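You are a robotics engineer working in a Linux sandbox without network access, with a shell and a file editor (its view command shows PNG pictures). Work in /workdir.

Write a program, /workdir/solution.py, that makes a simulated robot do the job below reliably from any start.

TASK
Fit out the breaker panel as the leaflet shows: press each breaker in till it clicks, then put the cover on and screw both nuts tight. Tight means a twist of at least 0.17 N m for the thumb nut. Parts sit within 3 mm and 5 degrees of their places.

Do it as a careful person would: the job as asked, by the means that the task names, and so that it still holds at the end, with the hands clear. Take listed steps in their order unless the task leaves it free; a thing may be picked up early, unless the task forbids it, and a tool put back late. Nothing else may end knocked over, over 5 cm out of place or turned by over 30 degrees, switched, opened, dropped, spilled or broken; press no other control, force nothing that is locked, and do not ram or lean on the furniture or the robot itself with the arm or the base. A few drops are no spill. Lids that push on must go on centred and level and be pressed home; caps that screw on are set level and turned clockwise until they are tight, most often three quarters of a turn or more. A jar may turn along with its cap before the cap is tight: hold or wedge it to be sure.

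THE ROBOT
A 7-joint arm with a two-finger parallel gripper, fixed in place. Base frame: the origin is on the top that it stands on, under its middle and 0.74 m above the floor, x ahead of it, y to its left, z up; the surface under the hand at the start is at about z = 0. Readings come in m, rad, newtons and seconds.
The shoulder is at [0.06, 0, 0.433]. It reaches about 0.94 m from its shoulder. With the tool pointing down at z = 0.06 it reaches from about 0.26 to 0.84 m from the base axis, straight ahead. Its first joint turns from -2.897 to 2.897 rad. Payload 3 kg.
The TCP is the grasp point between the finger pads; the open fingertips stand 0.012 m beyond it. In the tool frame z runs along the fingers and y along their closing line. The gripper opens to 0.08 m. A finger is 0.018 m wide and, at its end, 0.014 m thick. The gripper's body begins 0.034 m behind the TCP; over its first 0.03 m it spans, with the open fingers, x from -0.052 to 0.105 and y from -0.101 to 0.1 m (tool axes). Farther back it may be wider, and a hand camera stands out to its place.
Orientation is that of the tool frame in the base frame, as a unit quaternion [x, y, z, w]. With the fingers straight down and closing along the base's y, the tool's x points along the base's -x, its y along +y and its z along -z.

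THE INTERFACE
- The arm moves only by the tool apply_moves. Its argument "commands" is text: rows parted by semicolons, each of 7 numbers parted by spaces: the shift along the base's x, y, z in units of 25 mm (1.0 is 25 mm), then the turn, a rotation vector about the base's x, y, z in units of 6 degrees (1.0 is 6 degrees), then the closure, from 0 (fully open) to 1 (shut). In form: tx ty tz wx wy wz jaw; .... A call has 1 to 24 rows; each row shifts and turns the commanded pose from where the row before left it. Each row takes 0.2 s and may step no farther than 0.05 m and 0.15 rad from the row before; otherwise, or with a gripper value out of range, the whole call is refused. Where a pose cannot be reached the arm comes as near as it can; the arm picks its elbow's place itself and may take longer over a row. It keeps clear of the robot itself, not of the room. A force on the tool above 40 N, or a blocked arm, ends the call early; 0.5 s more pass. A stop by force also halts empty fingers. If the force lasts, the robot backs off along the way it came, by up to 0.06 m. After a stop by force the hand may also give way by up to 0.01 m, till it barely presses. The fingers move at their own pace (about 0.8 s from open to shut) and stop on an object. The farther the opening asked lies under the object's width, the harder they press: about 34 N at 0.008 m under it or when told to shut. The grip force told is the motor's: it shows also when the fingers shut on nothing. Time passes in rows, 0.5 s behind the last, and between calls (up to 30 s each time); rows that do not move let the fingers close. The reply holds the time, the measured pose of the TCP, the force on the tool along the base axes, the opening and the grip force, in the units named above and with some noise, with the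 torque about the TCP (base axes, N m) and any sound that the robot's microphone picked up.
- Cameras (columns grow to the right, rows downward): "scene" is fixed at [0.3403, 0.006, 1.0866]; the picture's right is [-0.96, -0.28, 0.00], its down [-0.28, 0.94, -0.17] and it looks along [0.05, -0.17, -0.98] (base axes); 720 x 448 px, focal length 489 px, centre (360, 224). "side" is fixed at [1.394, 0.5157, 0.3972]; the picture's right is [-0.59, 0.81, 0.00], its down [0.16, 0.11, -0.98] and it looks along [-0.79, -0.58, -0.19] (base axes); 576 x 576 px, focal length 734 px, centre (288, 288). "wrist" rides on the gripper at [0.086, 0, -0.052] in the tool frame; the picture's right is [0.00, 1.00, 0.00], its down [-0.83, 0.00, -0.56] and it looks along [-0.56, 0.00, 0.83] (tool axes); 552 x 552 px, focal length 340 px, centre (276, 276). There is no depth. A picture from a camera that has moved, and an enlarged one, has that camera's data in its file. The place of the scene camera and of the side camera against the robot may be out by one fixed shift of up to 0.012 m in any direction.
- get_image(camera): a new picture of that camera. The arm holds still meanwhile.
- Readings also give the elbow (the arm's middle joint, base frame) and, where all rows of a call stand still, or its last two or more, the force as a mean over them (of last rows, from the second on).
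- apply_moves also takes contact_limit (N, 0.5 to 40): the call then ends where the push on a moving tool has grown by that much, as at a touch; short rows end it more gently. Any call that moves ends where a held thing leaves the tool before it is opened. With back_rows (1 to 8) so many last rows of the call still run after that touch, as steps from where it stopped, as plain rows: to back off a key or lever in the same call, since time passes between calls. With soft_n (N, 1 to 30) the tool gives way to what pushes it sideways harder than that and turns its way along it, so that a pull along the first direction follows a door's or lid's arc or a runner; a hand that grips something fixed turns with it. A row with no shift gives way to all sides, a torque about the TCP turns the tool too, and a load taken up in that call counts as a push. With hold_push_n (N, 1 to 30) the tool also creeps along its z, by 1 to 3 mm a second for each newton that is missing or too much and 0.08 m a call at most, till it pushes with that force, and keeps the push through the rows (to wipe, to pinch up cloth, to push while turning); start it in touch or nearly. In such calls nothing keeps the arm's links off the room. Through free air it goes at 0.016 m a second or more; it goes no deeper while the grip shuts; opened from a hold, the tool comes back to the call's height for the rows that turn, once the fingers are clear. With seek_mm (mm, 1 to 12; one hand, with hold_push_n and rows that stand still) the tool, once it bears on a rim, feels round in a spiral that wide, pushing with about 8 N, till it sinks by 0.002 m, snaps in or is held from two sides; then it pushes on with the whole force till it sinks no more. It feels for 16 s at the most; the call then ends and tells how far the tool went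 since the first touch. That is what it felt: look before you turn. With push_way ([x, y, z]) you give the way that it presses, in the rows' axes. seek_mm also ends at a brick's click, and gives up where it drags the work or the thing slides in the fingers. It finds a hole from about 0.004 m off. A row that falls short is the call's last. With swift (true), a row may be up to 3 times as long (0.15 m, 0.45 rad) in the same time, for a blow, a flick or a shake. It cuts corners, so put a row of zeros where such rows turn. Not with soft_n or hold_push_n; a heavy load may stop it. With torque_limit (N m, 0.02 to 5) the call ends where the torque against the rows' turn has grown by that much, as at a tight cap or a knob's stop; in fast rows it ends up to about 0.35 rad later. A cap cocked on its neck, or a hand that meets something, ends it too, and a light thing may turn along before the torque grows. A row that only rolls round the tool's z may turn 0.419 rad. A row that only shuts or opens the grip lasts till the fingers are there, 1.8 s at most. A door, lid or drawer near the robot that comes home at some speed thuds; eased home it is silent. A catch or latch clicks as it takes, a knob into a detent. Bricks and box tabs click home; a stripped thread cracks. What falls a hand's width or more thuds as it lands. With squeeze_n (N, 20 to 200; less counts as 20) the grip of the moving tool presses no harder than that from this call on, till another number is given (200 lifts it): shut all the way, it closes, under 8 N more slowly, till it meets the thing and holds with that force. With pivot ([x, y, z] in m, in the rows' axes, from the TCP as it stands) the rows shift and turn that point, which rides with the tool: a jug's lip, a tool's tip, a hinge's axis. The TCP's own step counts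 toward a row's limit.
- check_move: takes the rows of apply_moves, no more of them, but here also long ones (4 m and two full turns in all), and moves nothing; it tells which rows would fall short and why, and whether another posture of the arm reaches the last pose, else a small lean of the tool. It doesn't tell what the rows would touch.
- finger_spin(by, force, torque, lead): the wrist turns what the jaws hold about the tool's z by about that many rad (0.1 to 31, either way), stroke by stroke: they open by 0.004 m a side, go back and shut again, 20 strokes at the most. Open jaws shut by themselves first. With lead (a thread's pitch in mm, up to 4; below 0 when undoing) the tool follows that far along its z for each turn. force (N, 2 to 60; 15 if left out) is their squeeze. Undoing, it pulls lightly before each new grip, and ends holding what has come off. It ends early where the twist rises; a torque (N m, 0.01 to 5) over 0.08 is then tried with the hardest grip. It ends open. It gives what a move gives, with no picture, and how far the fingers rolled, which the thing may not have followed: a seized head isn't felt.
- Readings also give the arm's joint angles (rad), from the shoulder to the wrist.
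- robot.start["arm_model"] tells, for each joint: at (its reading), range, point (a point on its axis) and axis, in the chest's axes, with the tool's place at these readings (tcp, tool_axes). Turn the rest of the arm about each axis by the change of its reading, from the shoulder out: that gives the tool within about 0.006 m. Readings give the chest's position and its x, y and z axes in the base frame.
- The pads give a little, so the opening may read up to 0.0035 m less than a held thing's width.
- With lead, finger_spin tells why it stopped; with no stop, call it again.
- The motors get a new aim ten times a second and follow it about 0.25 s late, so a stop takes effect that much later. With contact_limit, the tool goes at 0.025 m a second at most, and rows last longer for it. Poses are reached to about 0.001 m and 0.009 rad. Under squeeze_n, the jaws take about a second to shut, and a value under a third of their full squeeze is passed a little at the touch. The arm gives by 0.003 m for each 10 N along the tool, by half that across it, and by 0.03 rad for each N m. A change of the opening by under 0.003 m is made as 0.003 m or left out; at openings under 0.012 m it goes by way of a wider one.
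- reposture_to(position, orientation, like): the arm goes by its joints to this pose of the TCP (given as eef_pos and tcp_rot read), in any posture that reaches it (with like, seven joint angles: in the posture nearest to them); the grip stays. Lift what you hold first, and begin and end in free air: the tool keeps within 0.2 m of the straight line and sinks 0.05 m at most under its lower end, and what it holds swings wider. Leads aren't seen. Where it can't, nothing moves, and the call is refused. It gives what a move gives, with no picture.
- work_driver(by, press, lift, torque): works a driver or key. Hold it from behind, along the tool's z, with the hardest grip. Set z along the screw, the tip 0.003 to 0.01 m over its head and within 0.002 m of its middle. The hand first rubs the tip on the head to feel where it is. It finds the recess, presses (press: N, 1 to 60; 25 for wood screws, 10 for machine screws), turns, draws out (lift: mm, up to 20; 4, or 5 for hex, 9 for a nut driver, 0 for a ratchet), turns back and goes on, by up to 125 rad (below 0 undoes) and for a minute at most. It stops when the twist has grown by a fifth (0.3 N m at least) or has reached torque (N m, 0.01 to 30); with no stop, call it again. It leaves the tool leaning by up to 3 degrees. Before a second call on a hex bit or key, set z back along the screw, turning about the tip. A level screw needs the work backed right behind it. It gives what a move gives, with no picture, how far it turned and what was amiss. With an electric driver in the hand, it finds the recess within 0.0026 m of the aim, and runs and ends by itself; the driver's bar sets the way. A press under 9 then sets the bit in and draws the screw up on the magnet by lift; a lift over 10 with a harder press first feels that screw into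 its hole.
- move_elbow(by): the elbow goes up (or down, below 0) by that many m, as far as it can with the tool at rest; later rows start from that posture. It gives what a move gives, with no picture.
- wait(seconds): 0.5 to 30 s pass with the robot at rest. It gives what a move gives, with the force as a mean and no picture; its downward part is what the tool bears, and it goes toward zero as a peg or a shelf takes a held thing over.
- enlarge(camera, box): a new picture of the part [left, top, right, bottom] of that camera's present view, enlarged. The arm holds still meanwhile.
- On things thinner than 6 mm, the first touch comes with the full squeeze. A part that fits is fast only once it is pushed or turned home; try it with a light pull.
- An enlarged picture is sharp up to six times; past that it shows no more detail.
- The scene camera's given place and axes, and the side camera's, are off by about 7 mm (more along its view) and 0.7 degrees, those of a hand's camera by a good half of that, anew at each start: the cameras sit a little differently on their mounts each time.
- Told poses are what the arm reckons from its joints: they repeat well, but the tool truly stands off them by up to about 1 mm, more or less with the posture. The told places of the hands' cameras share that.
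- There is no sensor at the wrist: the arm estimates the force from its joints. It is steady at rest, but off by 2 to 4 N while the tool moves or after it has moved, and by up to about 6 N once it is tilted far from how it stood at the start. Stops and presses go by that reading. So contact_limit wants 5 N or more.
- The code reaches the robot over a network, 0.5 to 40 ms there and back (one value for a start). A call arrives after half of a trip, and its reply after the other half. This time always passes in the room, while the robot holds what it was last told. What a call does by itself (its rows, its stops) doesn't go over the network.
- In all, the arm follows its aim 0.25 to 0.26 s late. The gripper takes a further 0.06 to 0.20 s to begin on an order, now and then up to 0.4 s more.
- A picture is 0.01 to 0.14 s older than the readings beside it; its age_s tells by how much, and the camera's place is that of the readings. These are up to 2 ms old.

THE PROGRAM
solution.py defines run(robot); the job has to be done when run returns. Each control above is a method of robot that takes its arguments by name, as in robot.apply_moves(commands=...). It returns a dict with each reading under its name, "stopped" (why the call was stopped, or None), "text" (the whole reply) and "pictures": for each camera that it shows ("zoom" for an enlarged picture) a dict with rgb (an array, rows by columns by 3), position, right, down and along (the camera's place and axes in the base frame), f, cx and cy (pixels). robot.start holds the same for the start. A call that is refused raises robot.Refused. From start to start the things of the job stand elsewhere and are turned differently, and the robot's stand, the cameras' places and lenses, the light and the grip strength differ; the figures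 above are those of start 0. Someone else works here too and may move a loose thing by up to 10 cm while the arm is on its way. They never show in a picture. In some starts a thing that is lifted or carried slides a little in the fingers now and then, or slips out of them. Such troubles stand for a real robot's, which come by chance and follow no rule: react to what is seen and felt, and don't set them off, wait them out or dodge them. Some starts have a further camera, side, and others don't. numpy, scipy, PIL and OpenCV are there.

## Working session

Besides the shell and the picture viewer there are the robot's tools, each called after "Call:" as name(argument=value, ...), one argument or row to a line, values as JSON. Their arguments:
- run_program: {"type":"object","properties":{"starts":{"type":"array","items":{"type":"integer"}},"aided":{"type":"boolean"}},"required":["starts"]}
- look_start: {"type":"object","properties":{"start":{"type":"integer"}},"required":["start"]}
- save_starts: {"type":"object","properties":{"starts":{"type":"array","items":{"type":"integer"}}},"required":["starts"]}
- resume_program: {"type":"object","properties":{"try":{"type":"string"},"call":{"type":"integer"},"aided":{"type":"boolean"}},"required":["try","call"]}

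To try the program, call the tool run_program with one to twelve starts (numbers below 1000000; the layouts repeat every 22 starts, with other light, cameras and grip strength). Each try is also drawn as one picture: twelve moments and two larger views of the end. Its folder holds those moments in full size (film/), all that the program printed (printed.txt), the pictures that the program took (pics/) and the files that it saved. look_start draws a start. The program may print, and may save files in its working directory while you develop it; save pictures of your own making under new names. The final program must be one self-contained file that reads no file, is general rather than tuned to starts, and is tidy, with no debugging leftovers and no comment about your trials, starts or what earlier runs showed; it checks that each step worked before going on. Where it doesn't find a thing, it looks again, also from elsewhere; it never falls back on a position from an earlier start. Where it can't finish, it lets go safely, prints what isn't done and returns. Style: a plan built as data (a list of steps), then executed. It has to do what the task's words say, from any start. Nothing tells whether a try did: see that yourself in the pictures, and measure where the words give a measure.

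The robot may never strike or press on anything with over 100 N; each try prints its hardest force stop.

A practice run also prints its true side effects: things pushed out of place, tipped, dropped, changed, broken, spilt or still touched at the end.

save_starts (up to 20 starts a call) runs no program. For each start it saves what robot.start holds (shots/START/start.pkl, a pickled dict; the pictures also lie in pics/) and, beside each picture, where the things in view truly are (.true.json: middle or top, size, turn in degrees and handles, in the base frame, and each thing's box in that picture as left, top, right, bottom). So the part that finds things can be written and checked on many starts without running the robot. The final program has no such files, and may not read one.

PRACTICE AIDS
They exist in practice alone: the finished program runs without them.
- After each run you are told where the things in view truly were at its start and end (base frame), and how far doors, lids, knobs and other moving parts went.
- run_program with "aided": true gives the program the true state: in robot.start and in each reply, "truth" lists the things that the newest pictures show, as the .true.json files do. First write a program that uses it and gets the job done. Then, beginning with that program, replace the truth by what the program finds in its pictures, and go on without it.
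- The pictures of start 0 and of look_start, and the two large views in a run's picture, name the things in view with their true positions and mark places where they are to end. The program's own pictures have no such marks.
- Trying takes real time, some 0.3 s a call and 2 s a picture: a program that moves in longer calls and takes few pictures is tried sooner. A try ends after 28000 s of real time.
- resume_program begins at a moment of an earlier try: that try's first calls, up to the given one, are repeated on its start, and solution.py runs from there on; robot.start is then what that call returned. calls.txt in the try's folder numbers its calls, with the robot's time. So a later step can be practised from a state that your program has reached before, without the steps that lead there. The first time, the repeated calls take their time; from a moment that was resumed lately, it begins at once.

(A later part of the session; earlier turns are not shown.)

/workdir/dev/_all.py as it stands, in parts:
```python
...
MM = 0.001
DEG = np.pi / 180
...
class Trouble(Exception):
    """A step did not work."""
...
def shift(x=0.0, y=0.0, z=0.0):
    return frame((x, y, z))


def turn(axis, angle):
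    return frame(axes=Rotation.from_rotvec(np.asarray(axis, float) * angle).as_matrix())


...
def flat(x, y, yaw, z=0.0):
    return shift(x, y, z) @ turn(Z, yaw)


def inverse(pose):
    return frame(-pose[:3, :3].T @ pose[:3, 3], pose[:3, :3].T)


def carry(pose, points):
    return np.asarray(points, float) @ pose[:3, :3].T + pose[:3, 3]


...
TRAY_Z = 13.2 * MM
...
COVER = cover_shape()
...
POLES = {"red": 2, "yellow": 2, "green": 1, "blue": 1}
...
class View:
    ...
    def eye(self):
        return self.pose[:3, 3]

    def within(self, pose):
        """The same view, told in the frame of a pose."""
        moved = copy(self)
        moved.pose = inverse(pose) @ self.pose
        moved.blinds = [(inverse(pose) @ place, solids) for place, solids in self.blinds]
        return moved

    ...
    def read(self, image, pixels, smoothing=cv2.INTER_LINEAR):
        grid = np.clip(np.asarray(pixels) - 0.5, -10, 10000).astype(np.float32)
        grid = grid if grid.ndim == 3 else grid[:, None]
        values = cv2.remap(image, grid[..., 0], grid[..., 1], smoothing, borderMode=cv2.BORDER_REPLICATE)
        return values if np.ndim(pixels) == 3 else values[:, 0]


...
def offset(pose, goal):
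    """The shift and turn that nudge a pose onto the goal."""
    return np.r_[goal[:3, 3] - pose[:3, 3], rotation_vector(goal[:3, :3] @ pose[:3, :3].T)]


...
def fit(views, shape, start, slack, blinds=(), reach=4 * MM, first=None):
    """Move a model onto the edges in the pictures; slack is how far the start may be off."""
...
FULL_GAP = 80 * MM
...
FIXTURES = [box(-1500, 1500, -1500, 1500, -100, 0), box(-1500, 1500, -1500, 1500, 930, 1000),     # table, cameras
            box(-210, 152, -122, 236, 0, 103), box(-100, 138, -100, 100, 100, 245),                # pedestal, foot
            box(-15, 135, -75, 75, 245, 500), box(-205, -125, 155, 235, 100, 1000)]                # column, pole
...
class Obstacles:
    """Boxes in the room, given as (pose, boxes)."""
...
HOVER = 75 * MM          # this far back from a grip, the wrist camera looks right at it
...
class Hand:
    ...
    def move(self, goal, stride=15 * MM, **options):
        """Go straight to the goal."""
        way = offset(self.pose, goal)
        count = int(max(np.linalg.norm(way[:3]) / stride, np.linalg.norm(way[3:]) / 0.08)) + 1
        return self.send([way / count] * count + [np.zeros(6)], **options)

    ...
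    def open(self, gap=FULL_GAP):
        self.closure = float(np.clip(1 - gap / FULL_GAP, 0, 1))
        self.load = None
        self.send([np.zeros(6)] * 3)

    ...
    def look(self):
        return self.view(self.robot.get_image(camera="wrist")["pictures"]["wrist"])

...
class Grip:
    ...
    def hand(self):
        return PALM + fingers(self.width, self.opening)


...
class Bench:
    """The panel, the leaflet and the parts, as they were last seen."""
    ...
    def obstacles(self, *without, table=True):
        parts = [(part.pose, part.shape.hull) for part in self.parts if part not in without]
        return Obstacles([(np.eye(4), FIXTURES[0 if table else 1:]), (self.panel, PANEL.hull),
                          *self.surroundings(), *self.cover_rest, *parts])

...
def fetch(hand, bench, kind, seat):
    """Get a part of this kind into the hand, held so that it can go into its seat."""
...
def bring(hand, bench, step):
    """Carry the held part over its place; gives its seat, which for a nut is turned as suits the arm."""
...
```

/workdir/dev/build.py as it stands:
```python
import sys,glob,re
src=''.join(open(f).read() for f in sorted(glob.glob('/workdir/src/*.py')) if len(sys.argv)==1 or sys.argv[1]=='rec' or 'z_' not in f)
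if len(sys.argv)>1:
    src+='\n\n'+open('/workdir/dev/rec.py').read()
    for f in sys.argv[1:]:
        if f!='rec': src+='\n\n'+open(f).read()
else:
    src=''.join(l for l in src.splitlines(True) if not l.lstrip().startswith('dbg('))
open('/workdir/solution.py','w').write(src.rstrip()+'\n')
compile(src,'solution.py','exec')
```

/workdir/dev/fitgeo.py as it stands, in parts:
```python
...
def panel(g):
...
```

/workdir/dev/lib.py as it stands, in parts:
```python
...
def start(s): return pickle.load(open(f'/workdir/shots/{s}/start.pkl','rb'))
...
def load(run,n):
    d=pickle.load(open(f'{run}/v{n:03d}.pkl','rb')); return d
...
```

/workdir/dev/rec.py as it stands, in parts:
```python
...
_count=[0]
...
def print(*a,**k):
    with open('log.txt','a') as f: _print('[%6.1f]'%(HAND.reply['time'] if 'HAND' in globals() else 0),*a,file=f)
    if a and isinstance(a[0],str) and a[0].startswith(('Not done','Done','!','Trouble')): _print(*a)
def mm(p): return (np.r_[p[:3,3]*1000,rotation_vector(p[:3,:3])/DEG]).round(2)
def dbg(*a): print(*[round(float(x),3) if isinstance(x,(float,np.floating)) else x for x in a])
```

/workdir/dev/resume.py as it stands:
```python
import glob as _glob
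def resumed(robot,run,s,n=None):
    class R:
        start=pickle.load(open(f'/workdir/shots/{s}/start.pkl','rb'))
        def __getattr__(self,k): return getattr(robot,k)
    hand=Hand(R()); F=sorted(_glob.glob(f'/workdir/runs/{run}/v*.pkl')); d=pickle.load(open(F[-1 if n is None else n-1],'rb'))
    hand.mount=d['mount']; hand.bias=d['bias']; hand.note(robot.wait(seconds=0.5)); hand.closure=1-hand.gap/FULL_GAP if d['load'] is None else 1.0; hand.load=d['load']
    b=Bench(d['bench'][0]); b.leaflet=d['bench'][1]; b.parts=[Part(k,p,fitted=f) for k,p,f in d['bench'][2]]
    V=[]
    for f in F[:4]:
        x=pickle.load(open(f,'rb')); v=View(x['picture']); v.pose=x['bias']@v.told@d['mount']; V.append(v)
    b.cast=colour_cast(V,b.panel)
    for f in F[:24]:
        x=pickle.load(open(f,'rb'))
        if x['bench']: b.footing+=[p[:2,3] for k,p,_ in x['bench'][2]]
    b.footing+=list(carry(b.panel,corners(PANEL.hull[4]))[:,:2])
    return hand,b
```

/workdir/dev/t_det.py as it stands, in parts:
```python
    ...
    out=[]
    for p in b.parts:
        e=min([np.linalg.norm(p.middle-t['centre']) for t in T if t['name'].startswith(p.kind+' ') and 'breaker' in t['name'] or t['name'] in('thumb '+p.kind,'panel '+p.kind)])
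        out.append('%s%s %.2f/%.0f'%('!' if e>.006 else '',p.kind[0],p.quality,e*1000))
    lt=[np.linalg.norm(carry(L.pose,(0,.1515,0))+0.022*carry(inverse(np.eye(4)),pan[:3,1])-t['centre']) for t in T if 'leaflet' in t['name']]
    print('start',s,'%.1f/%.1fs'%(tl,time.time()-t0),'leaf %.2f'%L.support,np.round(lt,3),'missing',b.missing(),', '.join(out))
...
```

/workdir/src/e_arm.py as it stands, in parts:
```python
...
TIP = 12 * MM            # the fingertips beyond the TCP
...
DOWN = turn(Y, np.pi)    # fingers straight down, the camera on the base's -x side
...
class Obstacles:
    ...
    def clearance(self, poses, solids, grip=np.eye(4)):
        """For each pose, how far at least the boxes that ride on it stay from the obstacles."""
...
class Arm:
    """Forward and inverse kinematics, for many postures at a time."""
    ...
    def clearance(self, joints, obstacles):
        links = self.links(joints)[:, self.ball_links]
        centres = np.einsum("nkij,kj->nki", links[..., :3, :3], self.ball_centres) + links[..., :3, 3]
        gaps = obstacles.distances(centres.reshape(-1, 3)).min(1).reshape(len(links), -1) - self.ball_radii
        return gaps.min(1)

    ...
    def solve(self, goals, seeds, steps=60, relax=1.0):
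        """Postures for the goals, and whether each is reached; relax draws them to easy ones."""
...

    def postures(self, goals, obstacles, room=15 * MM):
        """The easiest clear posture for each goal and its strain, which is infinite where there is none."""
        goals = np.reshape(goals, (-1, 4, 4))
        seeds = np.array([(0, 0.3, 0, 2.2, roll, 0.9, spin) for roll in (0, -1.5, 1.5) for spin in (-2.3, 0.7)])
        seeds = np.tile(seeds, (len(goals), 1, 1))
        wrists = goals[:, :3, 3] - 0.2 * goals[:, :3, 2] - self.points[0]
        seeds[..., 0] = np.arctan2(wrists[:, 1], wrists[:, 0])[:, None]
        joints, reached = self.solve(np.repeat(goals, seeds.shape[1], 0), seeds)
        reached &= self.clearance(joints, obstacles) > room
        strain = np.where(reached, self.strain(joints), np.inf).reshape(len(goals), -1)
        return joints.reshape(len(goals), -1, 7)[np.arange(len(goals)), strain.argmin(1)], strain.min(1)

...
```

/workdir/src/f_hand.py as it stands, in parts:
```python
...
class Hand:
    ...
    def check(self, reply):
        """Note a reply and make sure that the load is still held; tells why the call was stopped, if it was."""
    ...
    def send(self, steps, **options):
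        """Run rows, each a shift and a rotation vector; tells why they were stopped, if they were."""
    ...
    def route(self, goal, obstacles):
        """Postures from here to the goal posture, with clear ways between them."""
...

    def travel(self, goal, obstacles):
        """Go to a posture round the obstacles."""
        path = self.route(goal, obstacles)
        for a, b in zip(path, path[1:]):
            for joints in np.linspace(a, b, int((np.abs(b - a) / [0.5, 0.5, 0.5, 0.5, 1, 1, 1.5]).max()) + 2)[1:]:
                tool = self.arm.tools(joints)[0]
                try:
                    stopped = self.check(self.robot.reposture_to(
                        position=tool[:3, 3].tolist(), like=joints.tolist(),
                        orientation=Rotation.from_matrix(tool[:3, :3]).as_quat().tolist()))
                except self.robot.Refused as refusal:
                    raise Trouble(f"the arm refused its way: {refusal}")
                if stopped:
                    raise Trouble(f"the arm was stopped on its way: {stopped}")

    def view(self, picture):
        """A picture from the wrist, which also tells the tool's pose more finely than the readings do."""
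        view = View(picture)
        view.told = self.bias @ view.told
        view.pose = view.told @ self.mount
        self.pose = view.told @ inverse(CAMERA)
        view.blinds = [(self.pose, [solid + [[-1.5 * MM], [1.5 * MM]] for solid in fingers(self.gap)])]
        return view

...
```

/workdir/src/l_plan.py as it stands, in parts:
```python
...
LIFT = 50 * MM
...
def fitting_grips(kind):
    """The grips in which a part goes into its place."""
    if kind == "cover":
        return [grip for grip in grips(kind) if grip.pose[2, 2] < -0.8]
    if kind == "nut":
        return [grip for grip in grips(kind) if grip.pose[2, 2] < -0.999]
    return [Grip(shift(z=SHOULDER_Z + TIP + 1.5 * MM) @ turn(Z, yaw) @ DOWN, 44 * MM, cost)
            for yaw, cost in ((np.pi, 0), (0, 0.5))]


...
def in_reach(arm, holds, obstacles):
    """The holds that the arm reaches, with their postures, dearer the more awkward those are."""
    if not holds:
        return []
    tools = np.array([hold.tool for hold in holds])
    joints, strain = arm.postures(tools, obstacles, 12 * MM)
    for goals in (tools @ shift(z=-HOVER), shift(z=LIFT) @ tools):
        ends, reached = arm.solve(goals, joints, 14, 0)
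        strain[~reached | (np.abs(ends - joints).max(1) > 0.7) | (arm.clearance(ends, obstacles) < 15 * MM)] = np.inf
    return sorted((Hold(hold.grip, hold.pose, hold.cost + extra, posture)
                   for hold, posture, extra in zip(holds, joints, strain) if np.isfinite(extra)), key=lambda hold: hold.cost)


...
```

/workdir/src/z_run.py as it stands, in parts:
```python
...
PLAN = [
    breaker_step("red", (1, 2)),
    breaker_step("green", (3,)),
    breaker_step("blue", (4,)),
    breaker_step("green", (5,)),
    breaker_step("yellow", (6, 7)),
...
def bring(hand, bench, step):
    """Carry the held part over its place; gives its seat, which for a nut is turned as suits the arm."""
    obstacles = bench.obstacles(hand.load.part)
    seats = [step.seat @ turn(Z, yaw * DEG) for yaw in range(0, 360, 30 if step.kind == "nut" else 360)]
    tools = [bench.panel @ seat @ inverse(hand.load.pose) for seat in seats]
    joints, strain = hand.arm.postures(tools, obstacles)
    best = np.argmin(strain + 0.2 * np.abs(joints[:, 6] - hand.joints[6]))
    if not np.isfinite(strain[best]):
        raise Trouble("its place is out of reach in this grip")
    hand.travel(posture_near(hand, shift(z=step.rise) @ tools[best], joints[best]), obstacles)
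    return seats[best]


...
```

View /workdir/v/a.png

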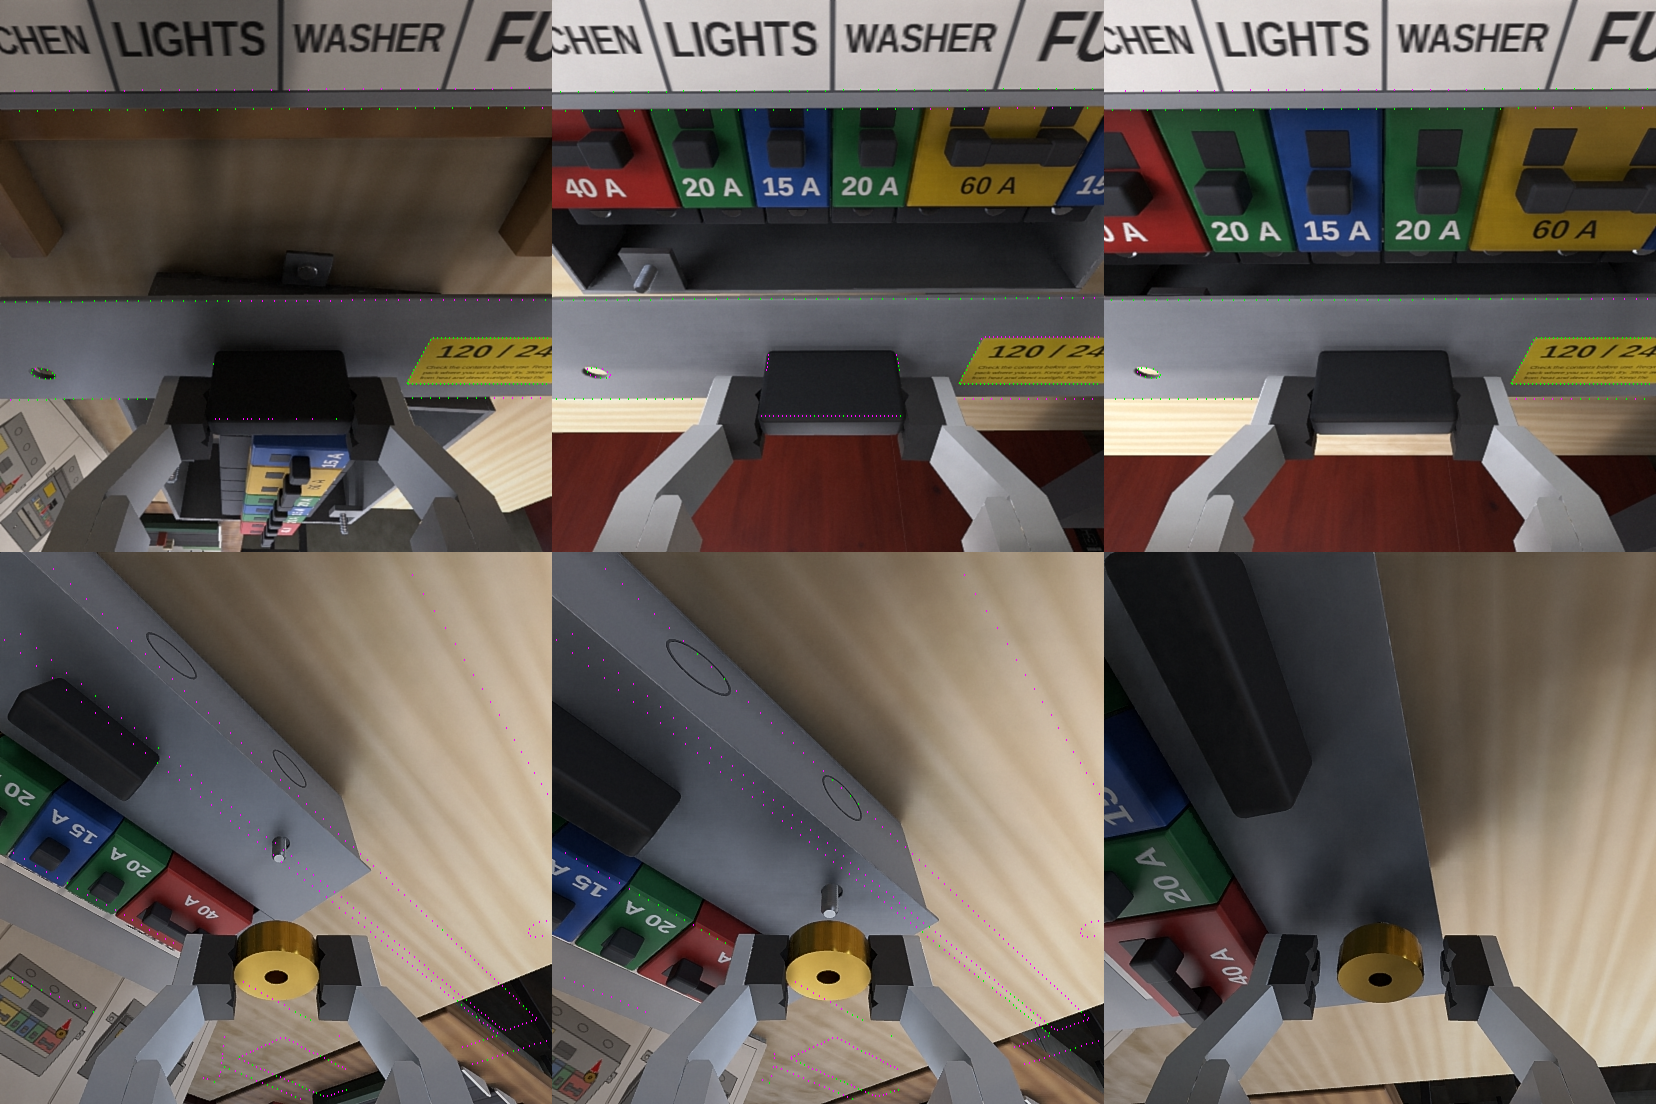

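```bash
cd /workdir && python3 - <<'EOF'
def sub(f,a,b,n=1):
    s=open(f).read(); assert s.count(a)>=1,(f,a); open(f,'w').write(s.replace(a,b,n))
f='/workdir/src/e_arm.py'
s=open(f).read(); i=s.index('    def postures(self'); 
s=s[:i]+'''    def postures(self, goals, obstacles, room=15 * MM, onward=()):
        """The easiest clear posture for each goal and its strain, which is infinite where there is none.

        Each of the onward lists holds poses that must lie a small move of the joints away.
        """
        goals = np.reshape(goals, (-1, 4, 4))
        seeds = np.array([(-0.2 * roll, 0.3, 0, 2.2, roll, bend, spin) for spin in (-2.3, 0.7)
                          for roll, bend in ((0, 0.4), (-1.4, 0.9), (1.4, 0.9), (-2.6, 0.3), (2.6, 0.3))])
        count, seeds = len(seeds), np.tile(seeds, (len(goals), 1, 1))
        wrists = goals[:, :3, 3] - 0.2 * goals[:, :3, 2] - self.points[0]
        seeds[..., 0] += np.arctan2(wrists[:, 1], wrists[:, 0])[:, None]
        joints, reached = self.solve(np.repeat(goals, count, 0), seeds, 50)
        strain = np.where(reached & (self.clearance(joints, obstacles) > room), self.strain(joints), np.inf)
        for poses in onward:
            some = np.flatnonzero(np.isfinite(strain))
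            if len(some):
                ends, reached = self.solve(np.asarray(poses)[some // count], joints[some], 14, 0)
                change = np.abs(ends - joints[some]).max(1)
                reached &= (change < 0.8) & (self.clearance(ends, obstacles) > room)
                strain[some] += np.where(reached, 3 * np.maximum(change - 0.3, 0), np.inf)
        strain = strain.reshape(-1, count)
        return joints.reshape(-1, count, 7)[np.arange(len(goals)), strain.argmin(1)], strain.min(1)


'''
open(f,'w').write(s)
sub('/workdir/src/l_plan.py','''    joints, strain = arm.postures(tools, obstacles, 12 * MM)
    for goals in (tools @ shift(z=-HOVER), shift(z=LIFT) @ tools):
        ends, reached = arm.solve(goals, joints, 14, 0)
        strain[~reached | (np.abs(ends - joints).max(1) > 0.7) | (arm.clearance(ends, obstacles) < 15 * MM)] = np.inf
''','''    joints, strain = arm.postures(tools, obstacles, onward=(tools @ shift(z=-HOVER), shift(z=LIFT) @ tools))
''')
sub('/workdir/src/z_run.py','''    tools = [bench.panel @ seat @ inverse(hand.load.pose) for seat in seats]
    joints, strain = hand.arm.postures(tools, obstacles)
''','''    tools = np.array([bench.panel @ seat @ inverse(hand.load.pose) for seat in seats])
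    joints, strain = hand.arm.postures(tools, obstacles, onward=[shift(z=step.rise) @ tools])
''')
sub('/workdir/src/l_plan.py','SHOULDER_Z + TIP + 1.5 * MM','SHOULDER_Z + TIP + 2.5 * MM')
EOF
cat > dev/t.py <<'EOF'
exec(open('/workdir/dev/lib.py').read())
arm=Arm(start(2))
for pan in (flat(.3,-.245,np.pi),flat(.23,-.305,np.pi),flat(.3,.255,-np.pi/2)):
  b=Bench(pan); print(pan[:2,3])
  for st in PLAN[2:6]:
    for yaw in (0,np.pi):
        tool=b.panel@st.seat@shift(z=.0665)@turn(Z,yaw)@DOWN
        q,s=arm.postures([tool],b.obstacles(),onward=[[shift(z=.095)@tool]]); q2=arm.solve(shift(z=.095)@tool,q,30,0); print(st.kind,'%.2f'%np.linalg.norm(tool[:2,3]-[.06,0]),q[0].round(2),s.round(2),q2[0][0].round(2))
EOF
python3 dev/t.py; grep -n "get_image" runs/021_start10/calls.txt | awk '$2>630 && $2<645'; grep -n "get_image" runs/021_start6/calls.txt | awk '$2>585 && $2<600'; grep "after blue" runs/021_start{6,10}/log.txt | cut -c1-70
```

```text
[ 0.3   -0.245]
blue 0.35 [-0.61  0.65 -0.3   2.28 -2.47 -0.29 -1.5 ] [0.3] [-0.38  0.43 -0.5   2.32 -2.68 -0.48 -1.25]
blue 0.35 [-0.75  0.48  0.07  2.75  0.38 -0.09 -1.07] [0.5] [-0.48  0.08 -0.26  2.86  0.1   0.2  -0.84]
green 0.33 [-0.7   0.62 -0.27  2.35 -2.46 -0.25 -1.59] [0.35] [-0.34  0.42 -0.61  2.4  -2.59 -0.46 -1.42]
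green 0.33 [-1.    0.62  0.35  2.39  2.24 -0.26 -2.97] [0.48] [-1.38  0.44  0.71  2.41  2.49 -0.48 -3.27]
yellow 0.31 [-0.86  0.58 -0.21  2.43 -2.44 -0.18 -1.74] [0.53] [-0.4   0.37 -0.65  2.48 -2.58 -0.42 -1.54]
yellow 0.31 [-0.85  0.57 -0.25  2.47 -2.29 -0.18  1.23] [0.8] [-0.31  0.39 -0.77  2.5  -2.46 -0.44  1.48]
blue 0.29 [-1.05  0.55 -0.15  2.51 -2.43 -0.12 -1.89] [0.78] [-0.49  0.32 -0.67  2.56 -2.58 -0.38 -1.66]
blue 0.29 [-1.06  0.54 -0.16  2.52 -2.35 -0.11  1.16] [0.99] [-0.44  0.34 -0.74  2.57 -2.52 -0.39  1.41]
[ 0.23  -0.305]
blue 0.36 [-0.86  0.66 -0.3   2.27 -2.48 -0.3  -1.75] [0.33] [-0.68  0.43 -0.45  2.3  -2.73 -0.48 -1.46]
blue 0.36 [-1.06  0.48 -0.07  2.73 -0.45 -0.08 -0.68] [0.45] [-1.37  0.09  0.3   2.85 -0.13  0.21 -0.94]
green 0.34 [-0.95  0.64 -0.28  2.31 -2.46 -0.27 -1.84] [0.31] [-0.63  0.43 -0.6   2.36 -2.6  -0.47 -1.68]
green 0.34 [-0.92  0.64 -0.33  2.33 -2.35 -0.28  1.18] [0.27] [-0.61  0.44 -0.61  2.37 -2.58 -0.48  1.45]
yellow 0.33 [-1.09  0.61 -0.25  2.37 -2.45 -0.23 -1.98] [0.38] [-0.71  0.4  -0.62  2.42 -2.59 -0.45 -1.8 ]
yellow 0.33 [-1.07  0.61 -0.29  2.39 -2.34 -0.23  1.04] [0.55] [-0.64  0.42 -0.71  2.43 -2.5  -0.46  1.25]
blue 0.32 [-1.24  0.59 -0.23  2.41 -2.44 -0.2  -2.12] [0.47] [-0.81  0.38 -0.64  2.46 -2.58 -0.43 -1.93]
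blue 0.32 [-1.23  0.59 -0.24  2.42 -2.39 -0.2   0.96] [0.56] [-0.77  0.39 -0.68  2.47 -2.54 -0.44  1.16]
[0.3   0.255]
blue 0.36 [ 0.55  0.51  0.06  2.62 -1.14  0.03 -2.97] [1.33] [-0.07  0.15  0.8   2.82 -0.46  0.24 -3.55]
blue 0.36 [ 0.87  0.48  0.06  2.73  0.38 -0.07 -1.03] [0.42] [ 1.13  0.09 -0.26  2.84  0.12  0.21 -0.81]
green 0.34 [ 0.93  0.63 -0.28  2.32 -2.46 -0.26 -1.53] [0.32] [ 1.26  0.43 -0.6   2.37 -2.59 -0.47 -1.36]
green 0.34 [ 0.98  0.63 -0.35  2.36 -2.28 -0.27  1.42] [0.31] [ 1.29  0.44 -0.64  2.38 -2.56 -0.48  1.74]
yellow 0.32 [ 0.78  0.59 -0.23  2.42 -2.44 -0.2  -1.68] [0.48] [ 1.21  0.38 -0.64  2.47 -2.58 -0.43 -1.49]
yellow 0.32 [ 0.79  0.58 -0.28  2.46 -2.23 -0.19  1.22] [0.84] [ 1.34  0.42 -0.81  2.49 -2.42 -0.46  1.48]
blue 0.29 [ 0.59  0.55 -0.16  2.5  -2.43 -0.13 -1.83] [0.73] [ 1.13  0.33 -0.66  2.54 -2.58 -0.39 -1.61]
blue 0.29 [ 0.58  0.55 -0.17  2.52 -2.32 -0.12  1.18] [1.02] [ 1.21  0.35 -0.77  2.56 -2.49 -0.4   1.43]
412:412 638.1 s get_image
415:415 643.3 s get_image
379:379 590.5 s get_image
384:384 598.1 s get_image
runs/021_start6/log.txt:[ 295.3] after blue v 45 0.894 250 [-0.23 -0.2
runs/021_start6/log.txt:[ 590.4] after blue v 82 0.942 208 [-0.38  0.3
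runs/021_start10/log.txt:[ 416.9] after blue v 65 0.759 250 [ 0.3  -0.
runs/021_start10/log.txt:[ 638.1] after blue v 92 0.961 205 [-0.95 -0.
```

```bash
cd /workdir && python3 - <<'EOF'
s=open('dev/resume.py').read()
s=s.replace("hand.closure=1-hand.gap/FULL_GAP if d['load'] is None else 1.0; hand.load=d['load']","hand.closure=1-hand.gap/FULL_GAP")
s=s.replace("    V=[]\n","""    for p in b.parts:
        if p.kind in POLES and abs(p.pose[2,3]-b.level-TRAY_Z)<.002 and np.abs(carry(inverse(b.panel),p.pose[:3,3]))[1]<.003: p.fitted=True
    V=[]
""")
open('dev/resume.py','w').write(s)
EOF
cat > dev/e7.py <<'EOF'
RUN,S,N='021_start6',6,82
def run(robot):
    hand,bench=resumed(robot,RUN,S,N); step=PLAN[6]
    part=fetch(hand,bench,'cover',bench.panel@step.seat); first=hand.load.pose.copy(); dbg('nominal->first',mm(first@hand.load.taken.grip.pose))
    bring(hand,bench,step); hand.load.pose=first
    def est():
        v=hand.look(); out=[]
        for slack,reach in ((np.array([5*MM,1*MM,5*MM,1.5*DEG,3*DEG,1.5*DEG]),1.2*MM),(np.array([5*MM,1*MM,.1*MM,.5*DEG,.05*DEG,1.5*DEG]),1.2*MM)):
            f=fit([v.within(hand.pose)],COVER,first,slack,(),reach); out+=[round(float(f.support),2),mm(inverse(first)@f.pose)]
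        dbg('   est',_count[0],*out)
    est()
    seat=bench.panel@step.seat
    for x,y,a in [(0,0,0)]*3+[(1,0,0),(2,0,0),(-1,0,0),(-2,0,0),(0,1,0),(0,2,0),(0,-1,0),(0,-2,0),(1.5,0,0),(-1.5,0,0),(0,1.5,0),(0,-1.5,0),(0,0,.6),(0,0,-.6),(0,0,0)]:
        tool=seat@flat(x*MM,y*MM,a*DEG)@inverse(first)
        hand.move(shift(z=17*MM)@tool); p0=mm(inverse(seat)@hand.pose@first)
        s=hand.move(shift(z=8*MM)@tool,1*MM,contact_limit=5)
        dbg('try',x,y,a,'STOP' if s else 'pass',p0[[0,1,5]],mm(inverse(seat)@hand.pose@first),hand.force)
        hand.move(shift(z=10*MM)@hand.pose,3*MM); est()
EOF
python3 dev/build.py dev/resume.py dev/e7.py
```

```text
(no output)
```

Call:
resume_program(
  try="021_start6",
  call=379,
  aided=true,
)

```text
start 6: the program crashed; ended at 592 s after 1 calls; force stops 0; side effects: none; picture: runs/022_start6/film.png
truly, at the start (base frame, m): panel cover middle [0.321, 0.024, 0.03], turned 112.0 degrees; red double breaker middle [0.73, 0.313, 0.025], turned 61.0 degrees; green breaker middle [0.852, 0.23, 0.012], turned -74.0 degrees; blue breaker middle [0.66, 0.208, 0.037], turned 169.0 degrees; green breaker middle [0.64, 0.385, 0.012], turned 178.0 degrees; yellow double breaker middle [0.721, 0.16, 0.025], turned 135.0 degrees; blue breaker middle [0.446, 0.362, 0.012], turned -117.0 degrees; thumb nut middle [0.393, 0.275, 0.007], turned 19.0 degrees; thumb nut middle [0.409, 0.2, 0.007], turned 7.0 degrees; cover rest middle [0.321, 0.024, 0.009], turned -158.0 degrees; panel leaflet middle [0.731, -0.066, 0.133], turned -135.0 degrees
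truly, at the end (base frame, m): panel cover middle [0.321, 0.024, 0.03], turned 112.0 degrees; red double breaker middle [0.581, 0.163, 0.051], turned -135.0 degrees; green breaker middle [0.518, 0.101, 0.051], turned -135.0 degrees; blue breaker middle [0.536, 0.118, 0.051], turned -135.0 degrees; green breaker middle [0.554, 0.136, 0.051], turned -135.0 degrees; yellow double breaker middle [0.491, 0.074, 0.051], turned -135.0 degrees; blue breaker middle [0.464, 0.047, 0.051], turned -135.0 degrees; thumb nut middle [0.393, 0.275, 0.007], turned 19.0 degrees; thumb nut middle [0.409, 0.2, 0.007], turned 7.0 degrees; cover rest middle [0.321, 0.024, 0.009], turned -158.0 degrees; panel leaflet middle [0.731, -0.066, 0.133], turned -135.0 degrees; blue cartridge middle [0.219, -0.17, 0.027], turned -65.0 degrees; blue knob middle [0.283, -0.233, 0.019], turned 45.0 degrees; bonnet nut middle [0.159, -0.11, 0.006], turned 45.0 degrees; red cartridge middle [0.166, -0.223, 0.027], turned -115.0 degrees; red knob middle [0.223, -0.293, 0.019], turned 45.0 degrees
Traceback (most recent call last):
  File "solution.py", line 1732, in run
    hand,bench=resumed(robot,RUN,S,N); step=PLAN[6]
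                                            ^^^^
NameError: name 'PLAN' is not defined. Did you mean: 'PLATE'?
```

```bash
cd /workdir && grep -v "stopped in" runs/022_start6/log.txt | cut -c10-150 | sed 's/  */ /g'
```

```text
grep: runs/022_start6/log.txt: No such file or directory
```

```bash
cd /workdir && sed -i "s/ if len(sys.argv)==1 or sys.argv\[1\]=='rec' or 'z_' not in f)/)/" dev/build.py && python3 dev/build.py dev/resume.py dev/e7.py && grep -c "^PLAN" solution.py
```

```text
1
```

Call:
resume_program(
  try="021_start6",
  call=379,
  aided=true,
)

```text
start 6: the program crashed; ended at 617 s after 17 calls; force stops 0; side effects: load cover is still touched; picture: runs/023_start6/film.png
truly, at the start (base frame, m): panel cover middle [0.321, 0.024, 0.03], turned 112.0 degrees; red double breaker middle [0.73, 0.313, 0.025], turned 61.0 degrees; green breaker middle [0.852, 0.23, 0.012], turned -74.0 degrees; blue breaker middle [0.66, 0.208, 0.037], turned 169.0 degrees; green breaker middle [0.64, 0.385, 0.012], turned 178.0 degrees; yellow double breaker middle [0.721, 0.16, 0.025], turned 135.0 degrees; blue breaker middle [0.446, 0.362, 0.012], turned -117.0 degrees; thumb nut middle [0.393, 0.275, 0.007], turned 19.0 degrees; thumb nut middle [0.409, 0.2, 0.007], turned 7.0 degrees; cover rest middle [0.321, 0.024, 0.009], turned -158.0 degrees; panel leaflet middle [0.731, -0.066, 0.133], turned -135.0 degrees
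truly, at the end (base frame, m): panel cover middle [0.32, 0.025, 0.08], turned 111.0 degrees; red double breaker middle [0.581, 0.163, 0.051], turned -135.0 degrees; green breaker middle [0.518, 0.101, 0.051], turned -135.0 degrees; blue breaker middle [0.536, 0.118, 0.051], turned -135.0 degrees; green breaker middle [0.554, 0.136, 0.051], turned -135.0 degrees; yellow double breaker middle [0.491, 0.074, 0.051], turned -135.0 degrees; blue breaker middle [0.464, 0.047, 0.051], turned -135.0 degrees; thumb nut middle [0.393, 0.275, 0.007], turned 19.0 degrees; thumb nut middle [0.409, 0.2, 0.007], turned 7.0 degrees; cover rest middle [0.321, 0.024, 0.009], turned -158.0 degrees; blue cartridge middle [0.219, -0.17, 0.027], turned -65.0 degrees; bonnet nut middle [0.159, -0.11, 0.006], turned 45.0 degrees; blue knob middle [0.283, -0.233, 0.019], turned 45.0 degrees; red cartridge middle [0.166, -0.223, 0.027], turned -115.0 degrees; bonnet nut middle [0.106, -0.163, 0.006], turned 45.0 degrees; red knob middle [0.223, -0.293, 0.019], turned 45.0 degrees
Traceback (most recent call last):
  File "solution.py", line 827, in travel
    stopped = self.check(self.robot.reposture_to(
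                         ~~~~~~~~~~~~~~~~~~~~~~~^
  File "solution.py", line 1797, in f
    r=a(**k)
Refused: it found no way there; nothing moved

During handling of the above exception, another exception occurred:

Traceback (most recent call last):
  File "solution.py", line 1846, in run
    bring(hand,bench,step); hand.load.pose=first
    ~~~~~^^^^^^^^^^^^^^^^^
  File "solution.py", line 1704, in bring
    hand.travel(posture_near(hand, shift(z=step.rise) @ tools[best], joints[best]), obstacles)
    ~~~~~~~~~~~^^^^^^^^^^^^^^^^^^^^^^^^^^^^^^^^^^^^^^^^^^^^^^^^^^^^^^^^^^^^^^^^^^^^^^^^^^^^^^^
  File "solution.py", line 831, in travel
    raise Trouble(f"the arm refused its way: {refusal}")
<run_path>.Trouble: the arm refused its way: it found no way there; nothing moved
```

```bash
cd /workdir && grep -v "stopped in" runs/023_start6/log.txt | cut -c10-150 | sed 's/  */ /g'
```

```text
pick cover w 0.04 lean 10.314 cost 1.642 at [0.3226 0.028 0.0301]
 hover v 2 True 0.949 [-3.45 3.41 -0.46 0.05 0.17 -0.01]
pick cover w 0.04 lean 0.266 cost 1.602 at [0.3207 0.0236 0.0296]
 hover v 3 True 0.909 [-0.13 0.13 -0.15 0.05 0.02 0.05]
 shut 0.04 51.9 [ 2.4 -1.7 0.4] [-0.43 -0.4 -0.46 0.02 -0. 0.11]
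 slid? 0.867 0.959 [-0.15 0.21 -0.1 0.07 0.09 0.02]
 in hand v 4 0.959 252 [-0.15 0.21 -0.1 0.07 0.09 0.02] gap 0.04 [ 0.8 -0.9 -2.8]
nominal->first [-0.15 0.21 -0.1 0.07 0.09 0.02]
```

```bash
cd /workdir && python3 - <<'EOF'
f='/workdir/src/f_hand.py'
s=open(f).read(); i=s.index('    def travel(self'); j=s.index('    def view(self')
s=s[:i]+'''    def reposture(self, joints):
        """Go to a posture that is not far off; where the arm declines that, its tool goes along the same way."""
        tool = self.arm.tools(joints)[0]
        try:
            stopped = self.check(self.robot.reposture_to(position=tool[:3, 3].tolist(), like=joints.tolist(),
                                                         orientation=Rotation.from_matrix(tool[:3, :3]).as_quat().tolist()))
        except self.robot.Refused:
            dbg('Refused', self.joints, joints, tool[:3, 3], self.clearance(np.array([self.joints, joints]), Obstacles([(np.eye(4), FIXTURES)])))
            tools = self.arm.tools(np.linspace(self.joints, joints, int(np.abs(joints - self.joints).max() / 0.03) + 2))
            stopped = self.send([offset(a, b) for a, b in zip(tools, tools[1:])])
            dbg('  went', self.joints, mm(inverse(tool) @ self.pose))
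        if stopped:
            raise Trouble(f"the arm was stopped on its way: {stopped}")

    def travel(self, goal, obstacles):
        """Go to a posture round the obstacles."""
        path = self.route(goal, obstacles)
        for a, b in zip(path, path[1:]):
            for joints in np.linspace(a, b, int((np.abs(b - a) / [0.5, 0.5, 0.5, 0.5, 1, 1, 1.5]).max()) + 2)[1:]:
                self.reposture(joints)

'''+s[j:]
open(f,'w').write(s)
EOF
python3 dev/build.py dev/resume.py dev/e7.py
```

```text
(no output)
```

Call:
resume_program(
  try="021_start6",
  call=379,
  aided=true,
)

```text
start 6: the program ran to its end; ended at 729 s after 101 calls; force stops 0; side effects: load cover is still touched; picture: runs/024_start6/film.png
truly, at the start (base frame, m): panel cover middle [0.321, 0.024, 0.03], turned 112.0 degrees; red double breaker middle [0.73, 0.313, 0.025], turned 61.0 degrees; green breaker middle [0.852, 0.23, 0.012], turned -74.0 degrees; blue breaker middle [0.66, 0.208, 0.037], turned 169.0 degrees; green breaker middle [0.64, 0.385, 0.012], turned 178.0 degrees; yellow double breaker middle [0.721, 0.16, 0.025], turned 135.0 degrees; blue breaker middle [0.446, 0.362, 0.012], turned -117.0 degrees; thumb nut middle [0.393, 0.275, 0.007], turned 19.0 degrees; thumb nut middle [0.409, 0.2, 0.007], turned 7.0 degrees; cover rest middle [0.321, 0.024, 0.009], turned -158.0 degrees; panel leaflet middle [0.731, -0.066, 0.133], turned -135.0 degrees
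truly, at the end (base frame, m): panel cover middle [0.527, 0.11, 0.097], turned -135.0 degrees; red double breaker middle [0.581, 0.163, 0.051], turned -135.0 degrees; green breaker middle [0.518, 0.101, 0.051], turned -135.0 degrees; blue breaker middle [0.536, 0.118, 0.051], turned -135.0 degrees; green breaker middle [0.554, 0.136, 0.051], turned -135.0 degrees; yellow double breaker middle [0.491, 0.074, 0.051], turned -135.0 degrees; blue breaker middle [0.464, 0.047, 0.051], turned -135.0 degrees; thumb nut middle [0.393, 0.275, 0.007], turned 19.0 degrees; thumb nut middle [0.409, 0.2, 0.007], turned 7.0 degrees; cover rest middle [0.321, 0.024, 0.009], turned -158.0 degrees; panel leaflet middle [0.731, -0.066, 0.133], turned -135.0 degrees; blue cartridge middle [0.219, -0.17, 0.027], turned -65.0 degrees; bonnet nut middle [0.159, -0.11, 0.006], turned 45.0 degrees; blue knob middle [0.283, -0.233, 0.019], turned 45.0 degrees
```

```bash
cd /workdir && grep -v "stopped in" runs/024_start6/log.txt | cut -c10-250 | sed 's/  */ /g'
```

```text
pick cover w 0.04 lean 10.314 cost 1.642 at [0.3226 0.028 0.0301]
 hover v 2 True 0.955 [-3.36 3.45 -0.49 0.09 0.23 0.02]
pick cover w 0.04 lean 0.229 cost 1.599 at [0.3206 0.0237 0.0296]
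 hover v 3 True 0.933 [-0.29 0.19 -0.17 0.01 -0.04 0.04]
 shut 0.04 52.9 [0.7 3.2 5.1] [-0.78 0.31 0.28 -0.16 -0.28 -0.01]
 in hand v 4 0.955 286 [ 0.16 0.21 -0.73 0.07 0.45 0.03] gap 0.04 [ 1.4 -1.2 -2.6]
nominal->first [ 0.16 0.21 -0.73 0.07 0.45 0.03]
Refused [ 0.065 0.552 0.279 2.501 2.175 -0.183 -2.255] [-0.1339 0.1799 0.3073 2.5299 1.1916 -0.0359 -2.5006] [0.5583 0.0051 0.2444] [0.04 0.04]
 went [-0.199 0.178 0.368 2.545 1.121 -0.045 -2.431] [-0.08 0.51 -0.37 -0.23 0.1 0.49]
 est 5 0.92 [-0.02 -0.03 0.05 0.05 -0.01 0. ] 0.92 [-0.02 -0.03 0.01 0. -0.01 0. ]
try 0 0 0 pass [-0.04 -0.4 -0.09] [-0.69 -0.27 8.48 -0.13 -0.06 0.27] [ 1. -0.1 -1. ]
 est 6 0.88 [ 0.01 -0.07 -0.54 -0.42 -0.12 0.04] 0.87 [-0. -0.03 -0.01 -0. -0.07 -0. ]
try 0 0 0 pass [ 0.59 0.51 -0.2 ] [-0.66 -0.49 7.58 0.1 0.28 -0.2 ] [ 0.4 1.4 -1.8]
 est 7 0.99 [ 0.01 -0.08 -0.59 -0.48 -0.14 0.04] 0.87 [-0.01 -0.04 -0. -0. -0.08 0.01]
try 0 0 0 pass [ 0.11 0.17 -0.24] [-0.46 -0.02 8.31 0.02 -0.12 0.27] [ 1.2 0.3 -1.5]
 est 8 0.89 [-0.01 -0.08 -0.46 -0.4 -0.15 0.03] 0.87 [-0.03 -0.05 0.01 -0.01 -0.1 0.01]
try 1 0 0 pass [ 1.96 0.31 -0.2 ] [ 0.64 -0.05 9.12 0.15 0.17 -0.2 ] [ 1. 0.1 -1.6]
 est 9 0.99 [-0. -0.1 -0.63 -0.54 -0.18 0.04] 0.87 [-0.03 -0.06 -0. -0.01 -0.12 0.01]
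try 2 0 0 pass [1.01 0.85 0.38] [ 0.94 -0.14 7.96 -0.15 0.3 -0.1 ] [ 1.9 2.9 -2.2]
 est 10 0.88 [-0.03 -0.11 -0.54 -0.53 -0.11 0.03] 0.91 [-0.04 -0.07 -0.02 -0.01 -0.1 0.01]
try -1 0 0 STOP [-1.18 -0.23 -0.09] [-0.96 0.68 12.19 0.23 -0.04 -0.09] [ 0.7 -0.8 -2.3]
 est 11 0.99 [-0.01 -0.13 -0.71 -0.67 -0.1 0.03] 0.86 [-0.06 -0.08 0.01 -0.01 -0.08 0.02]
try -2 0 0 STOP [-2.95 -0.03 0.27] [-2.64 0.07 12.92 0.04 0.13 0.16] [ 0.9 -0.9 -3.3]
 est 12 0.93 [ 0.02 -0.05 -0.5 -0.4 -0.16 0.03] 0.87 [ 0.01 -0.02 0. -0. -0.1 -0.01]
try 0 1 0 pass [-0.31 0.39 -0.24] [ 0.21 1.4 8.43 0.04 0.13 -0.09] [ 1.7 0.1 -2.8]
 est 13 0.9 [-0.01 -0.06 -0.34 -0.29 -0.17 0.03] 0.87 [-0.01 -0.04 0.01 -0.01 -0.12 0.01]
try 0 2 0 STOP [-0.01 2.58 -0.09] [-0.09 2.04 12.81 0.02 -0.12 -0.09] [ 0.7 -0.4 -2.4]
 est 14 0.9 [-0. -0.05 -0.32 -0.29 -0.17 0.03] 0.93 [ 0. -0.03 -0.02 -0. -0.15 0. ]
try 0 -1 0 pass [ 0.18 -0.5 -0.09] [ 0.14 -0.73 7.62 0.02 -0.12 -0.09] [ 1.4 0.8 -1.6]
 est 15 0.88 [ 0.01 -0.07 -0.49 -0.44 -0.19 0.04] 0.86 [-0. -0.04 0.02 -0.01 -0.13 -0. ]
try 0 -2 0 STOP [ 0.04 -1.21 -0.09] [-1.14 -2.39 12.68 0.1 0.28 0.42] [ 0.9 -0.8 -3.6]
 est 16 0.89 [ 0.06 0.04 -0.21 -0.12 -0.16 0.03] 0.91 [ 0.05 0.06 -0.02 0. -0.14 0.02]
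try 1.5 0 0 pass [ 1.32 0.27 -0.09] [ 0.97 -0.27 8.81 0.13 -0.08 -0.09] [ 0. -0.5 -2.7]
 est 17 0.89 [ 0.05 0.03 -0.22 -0.16 -0.16 0.03] 0.92 [ 0.04 0.05 -0.01 -0. -0.14 0.01]
try -1.5 0 0 STOP [-2.32 0.24 0.01] [-2.71 -0.24 12.64 -0.05 0.34 0.01] [ 0.9 -1.1 -2.1]
 est 18 0.98 [ 0.06 0.09 -0.09 0.03 -0.17 0.03] 0.98 [ 0.05 0.1 -0.05 0.01 -0.16 0.03]
try 0 1.5 0 STOP [0.08 1.78 0.01] [-0.52 2.01 12.63 -0.07 0.09 0.01] [ 0.5 -0.1 -2.3]
 est 19 0.89 [ 0.03 0.1 0.02 0.12 -0.18 0.03] 0.98 [ 0.04 0.09 -0.04 0.01 -0.17 0.03]
try 0 -1.5 0 STOP [ 0.53 -1.31 0.01] [-0.05 -0.9 10.1 0.92 -0.5 -0.09] [ 0.6 -1.1 -1.5]
 est 20 0.92 [ 0.05 0.09 -0.07 0.04 -0.17 0.03] 0.98 [ 0.05 0.1 -0.04 0.01 -0.16 0.03]
try 0 0 0.6 pass [ 0.14 -0.61 0.27] [0.62 0.49 8.97 0.08 0.03 0.52] [-1.4 2.2 -0.6]
 est 21 0.9 [ 0.05 0.11 0.06 0.15 -0.2 0.02] 0.89 [ 0.05 0.09 -0.03 0.01 -0.19 0.02]
try 0 0 -0.6 pass [-0.41 -0.12 -0.24] [-0. -0.28 8.28 0.1 0.28 -0.71] [ 1.5 -0.3 -2.2]
 est 22 0.9 [ 0.03 0.09 -0.01 0.06 -0.2 0.04] 0.9 [ 0.04 0.09 -0.03 0.01 -0.19 0.04]
try 0 0 0 pass [ 0.31 0.06 -0.24] [-0.64 -0.35 8.08 0.1 0.28 0.27] [ 1.3 -0.2 -2.7]
 est 23 0.99 [ 0.05 0.08 -0.08 0.02 -0.23 0.03] 0.9 [ 0.05 0.08 -0.02 0.01 -0.21 0.03]
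```

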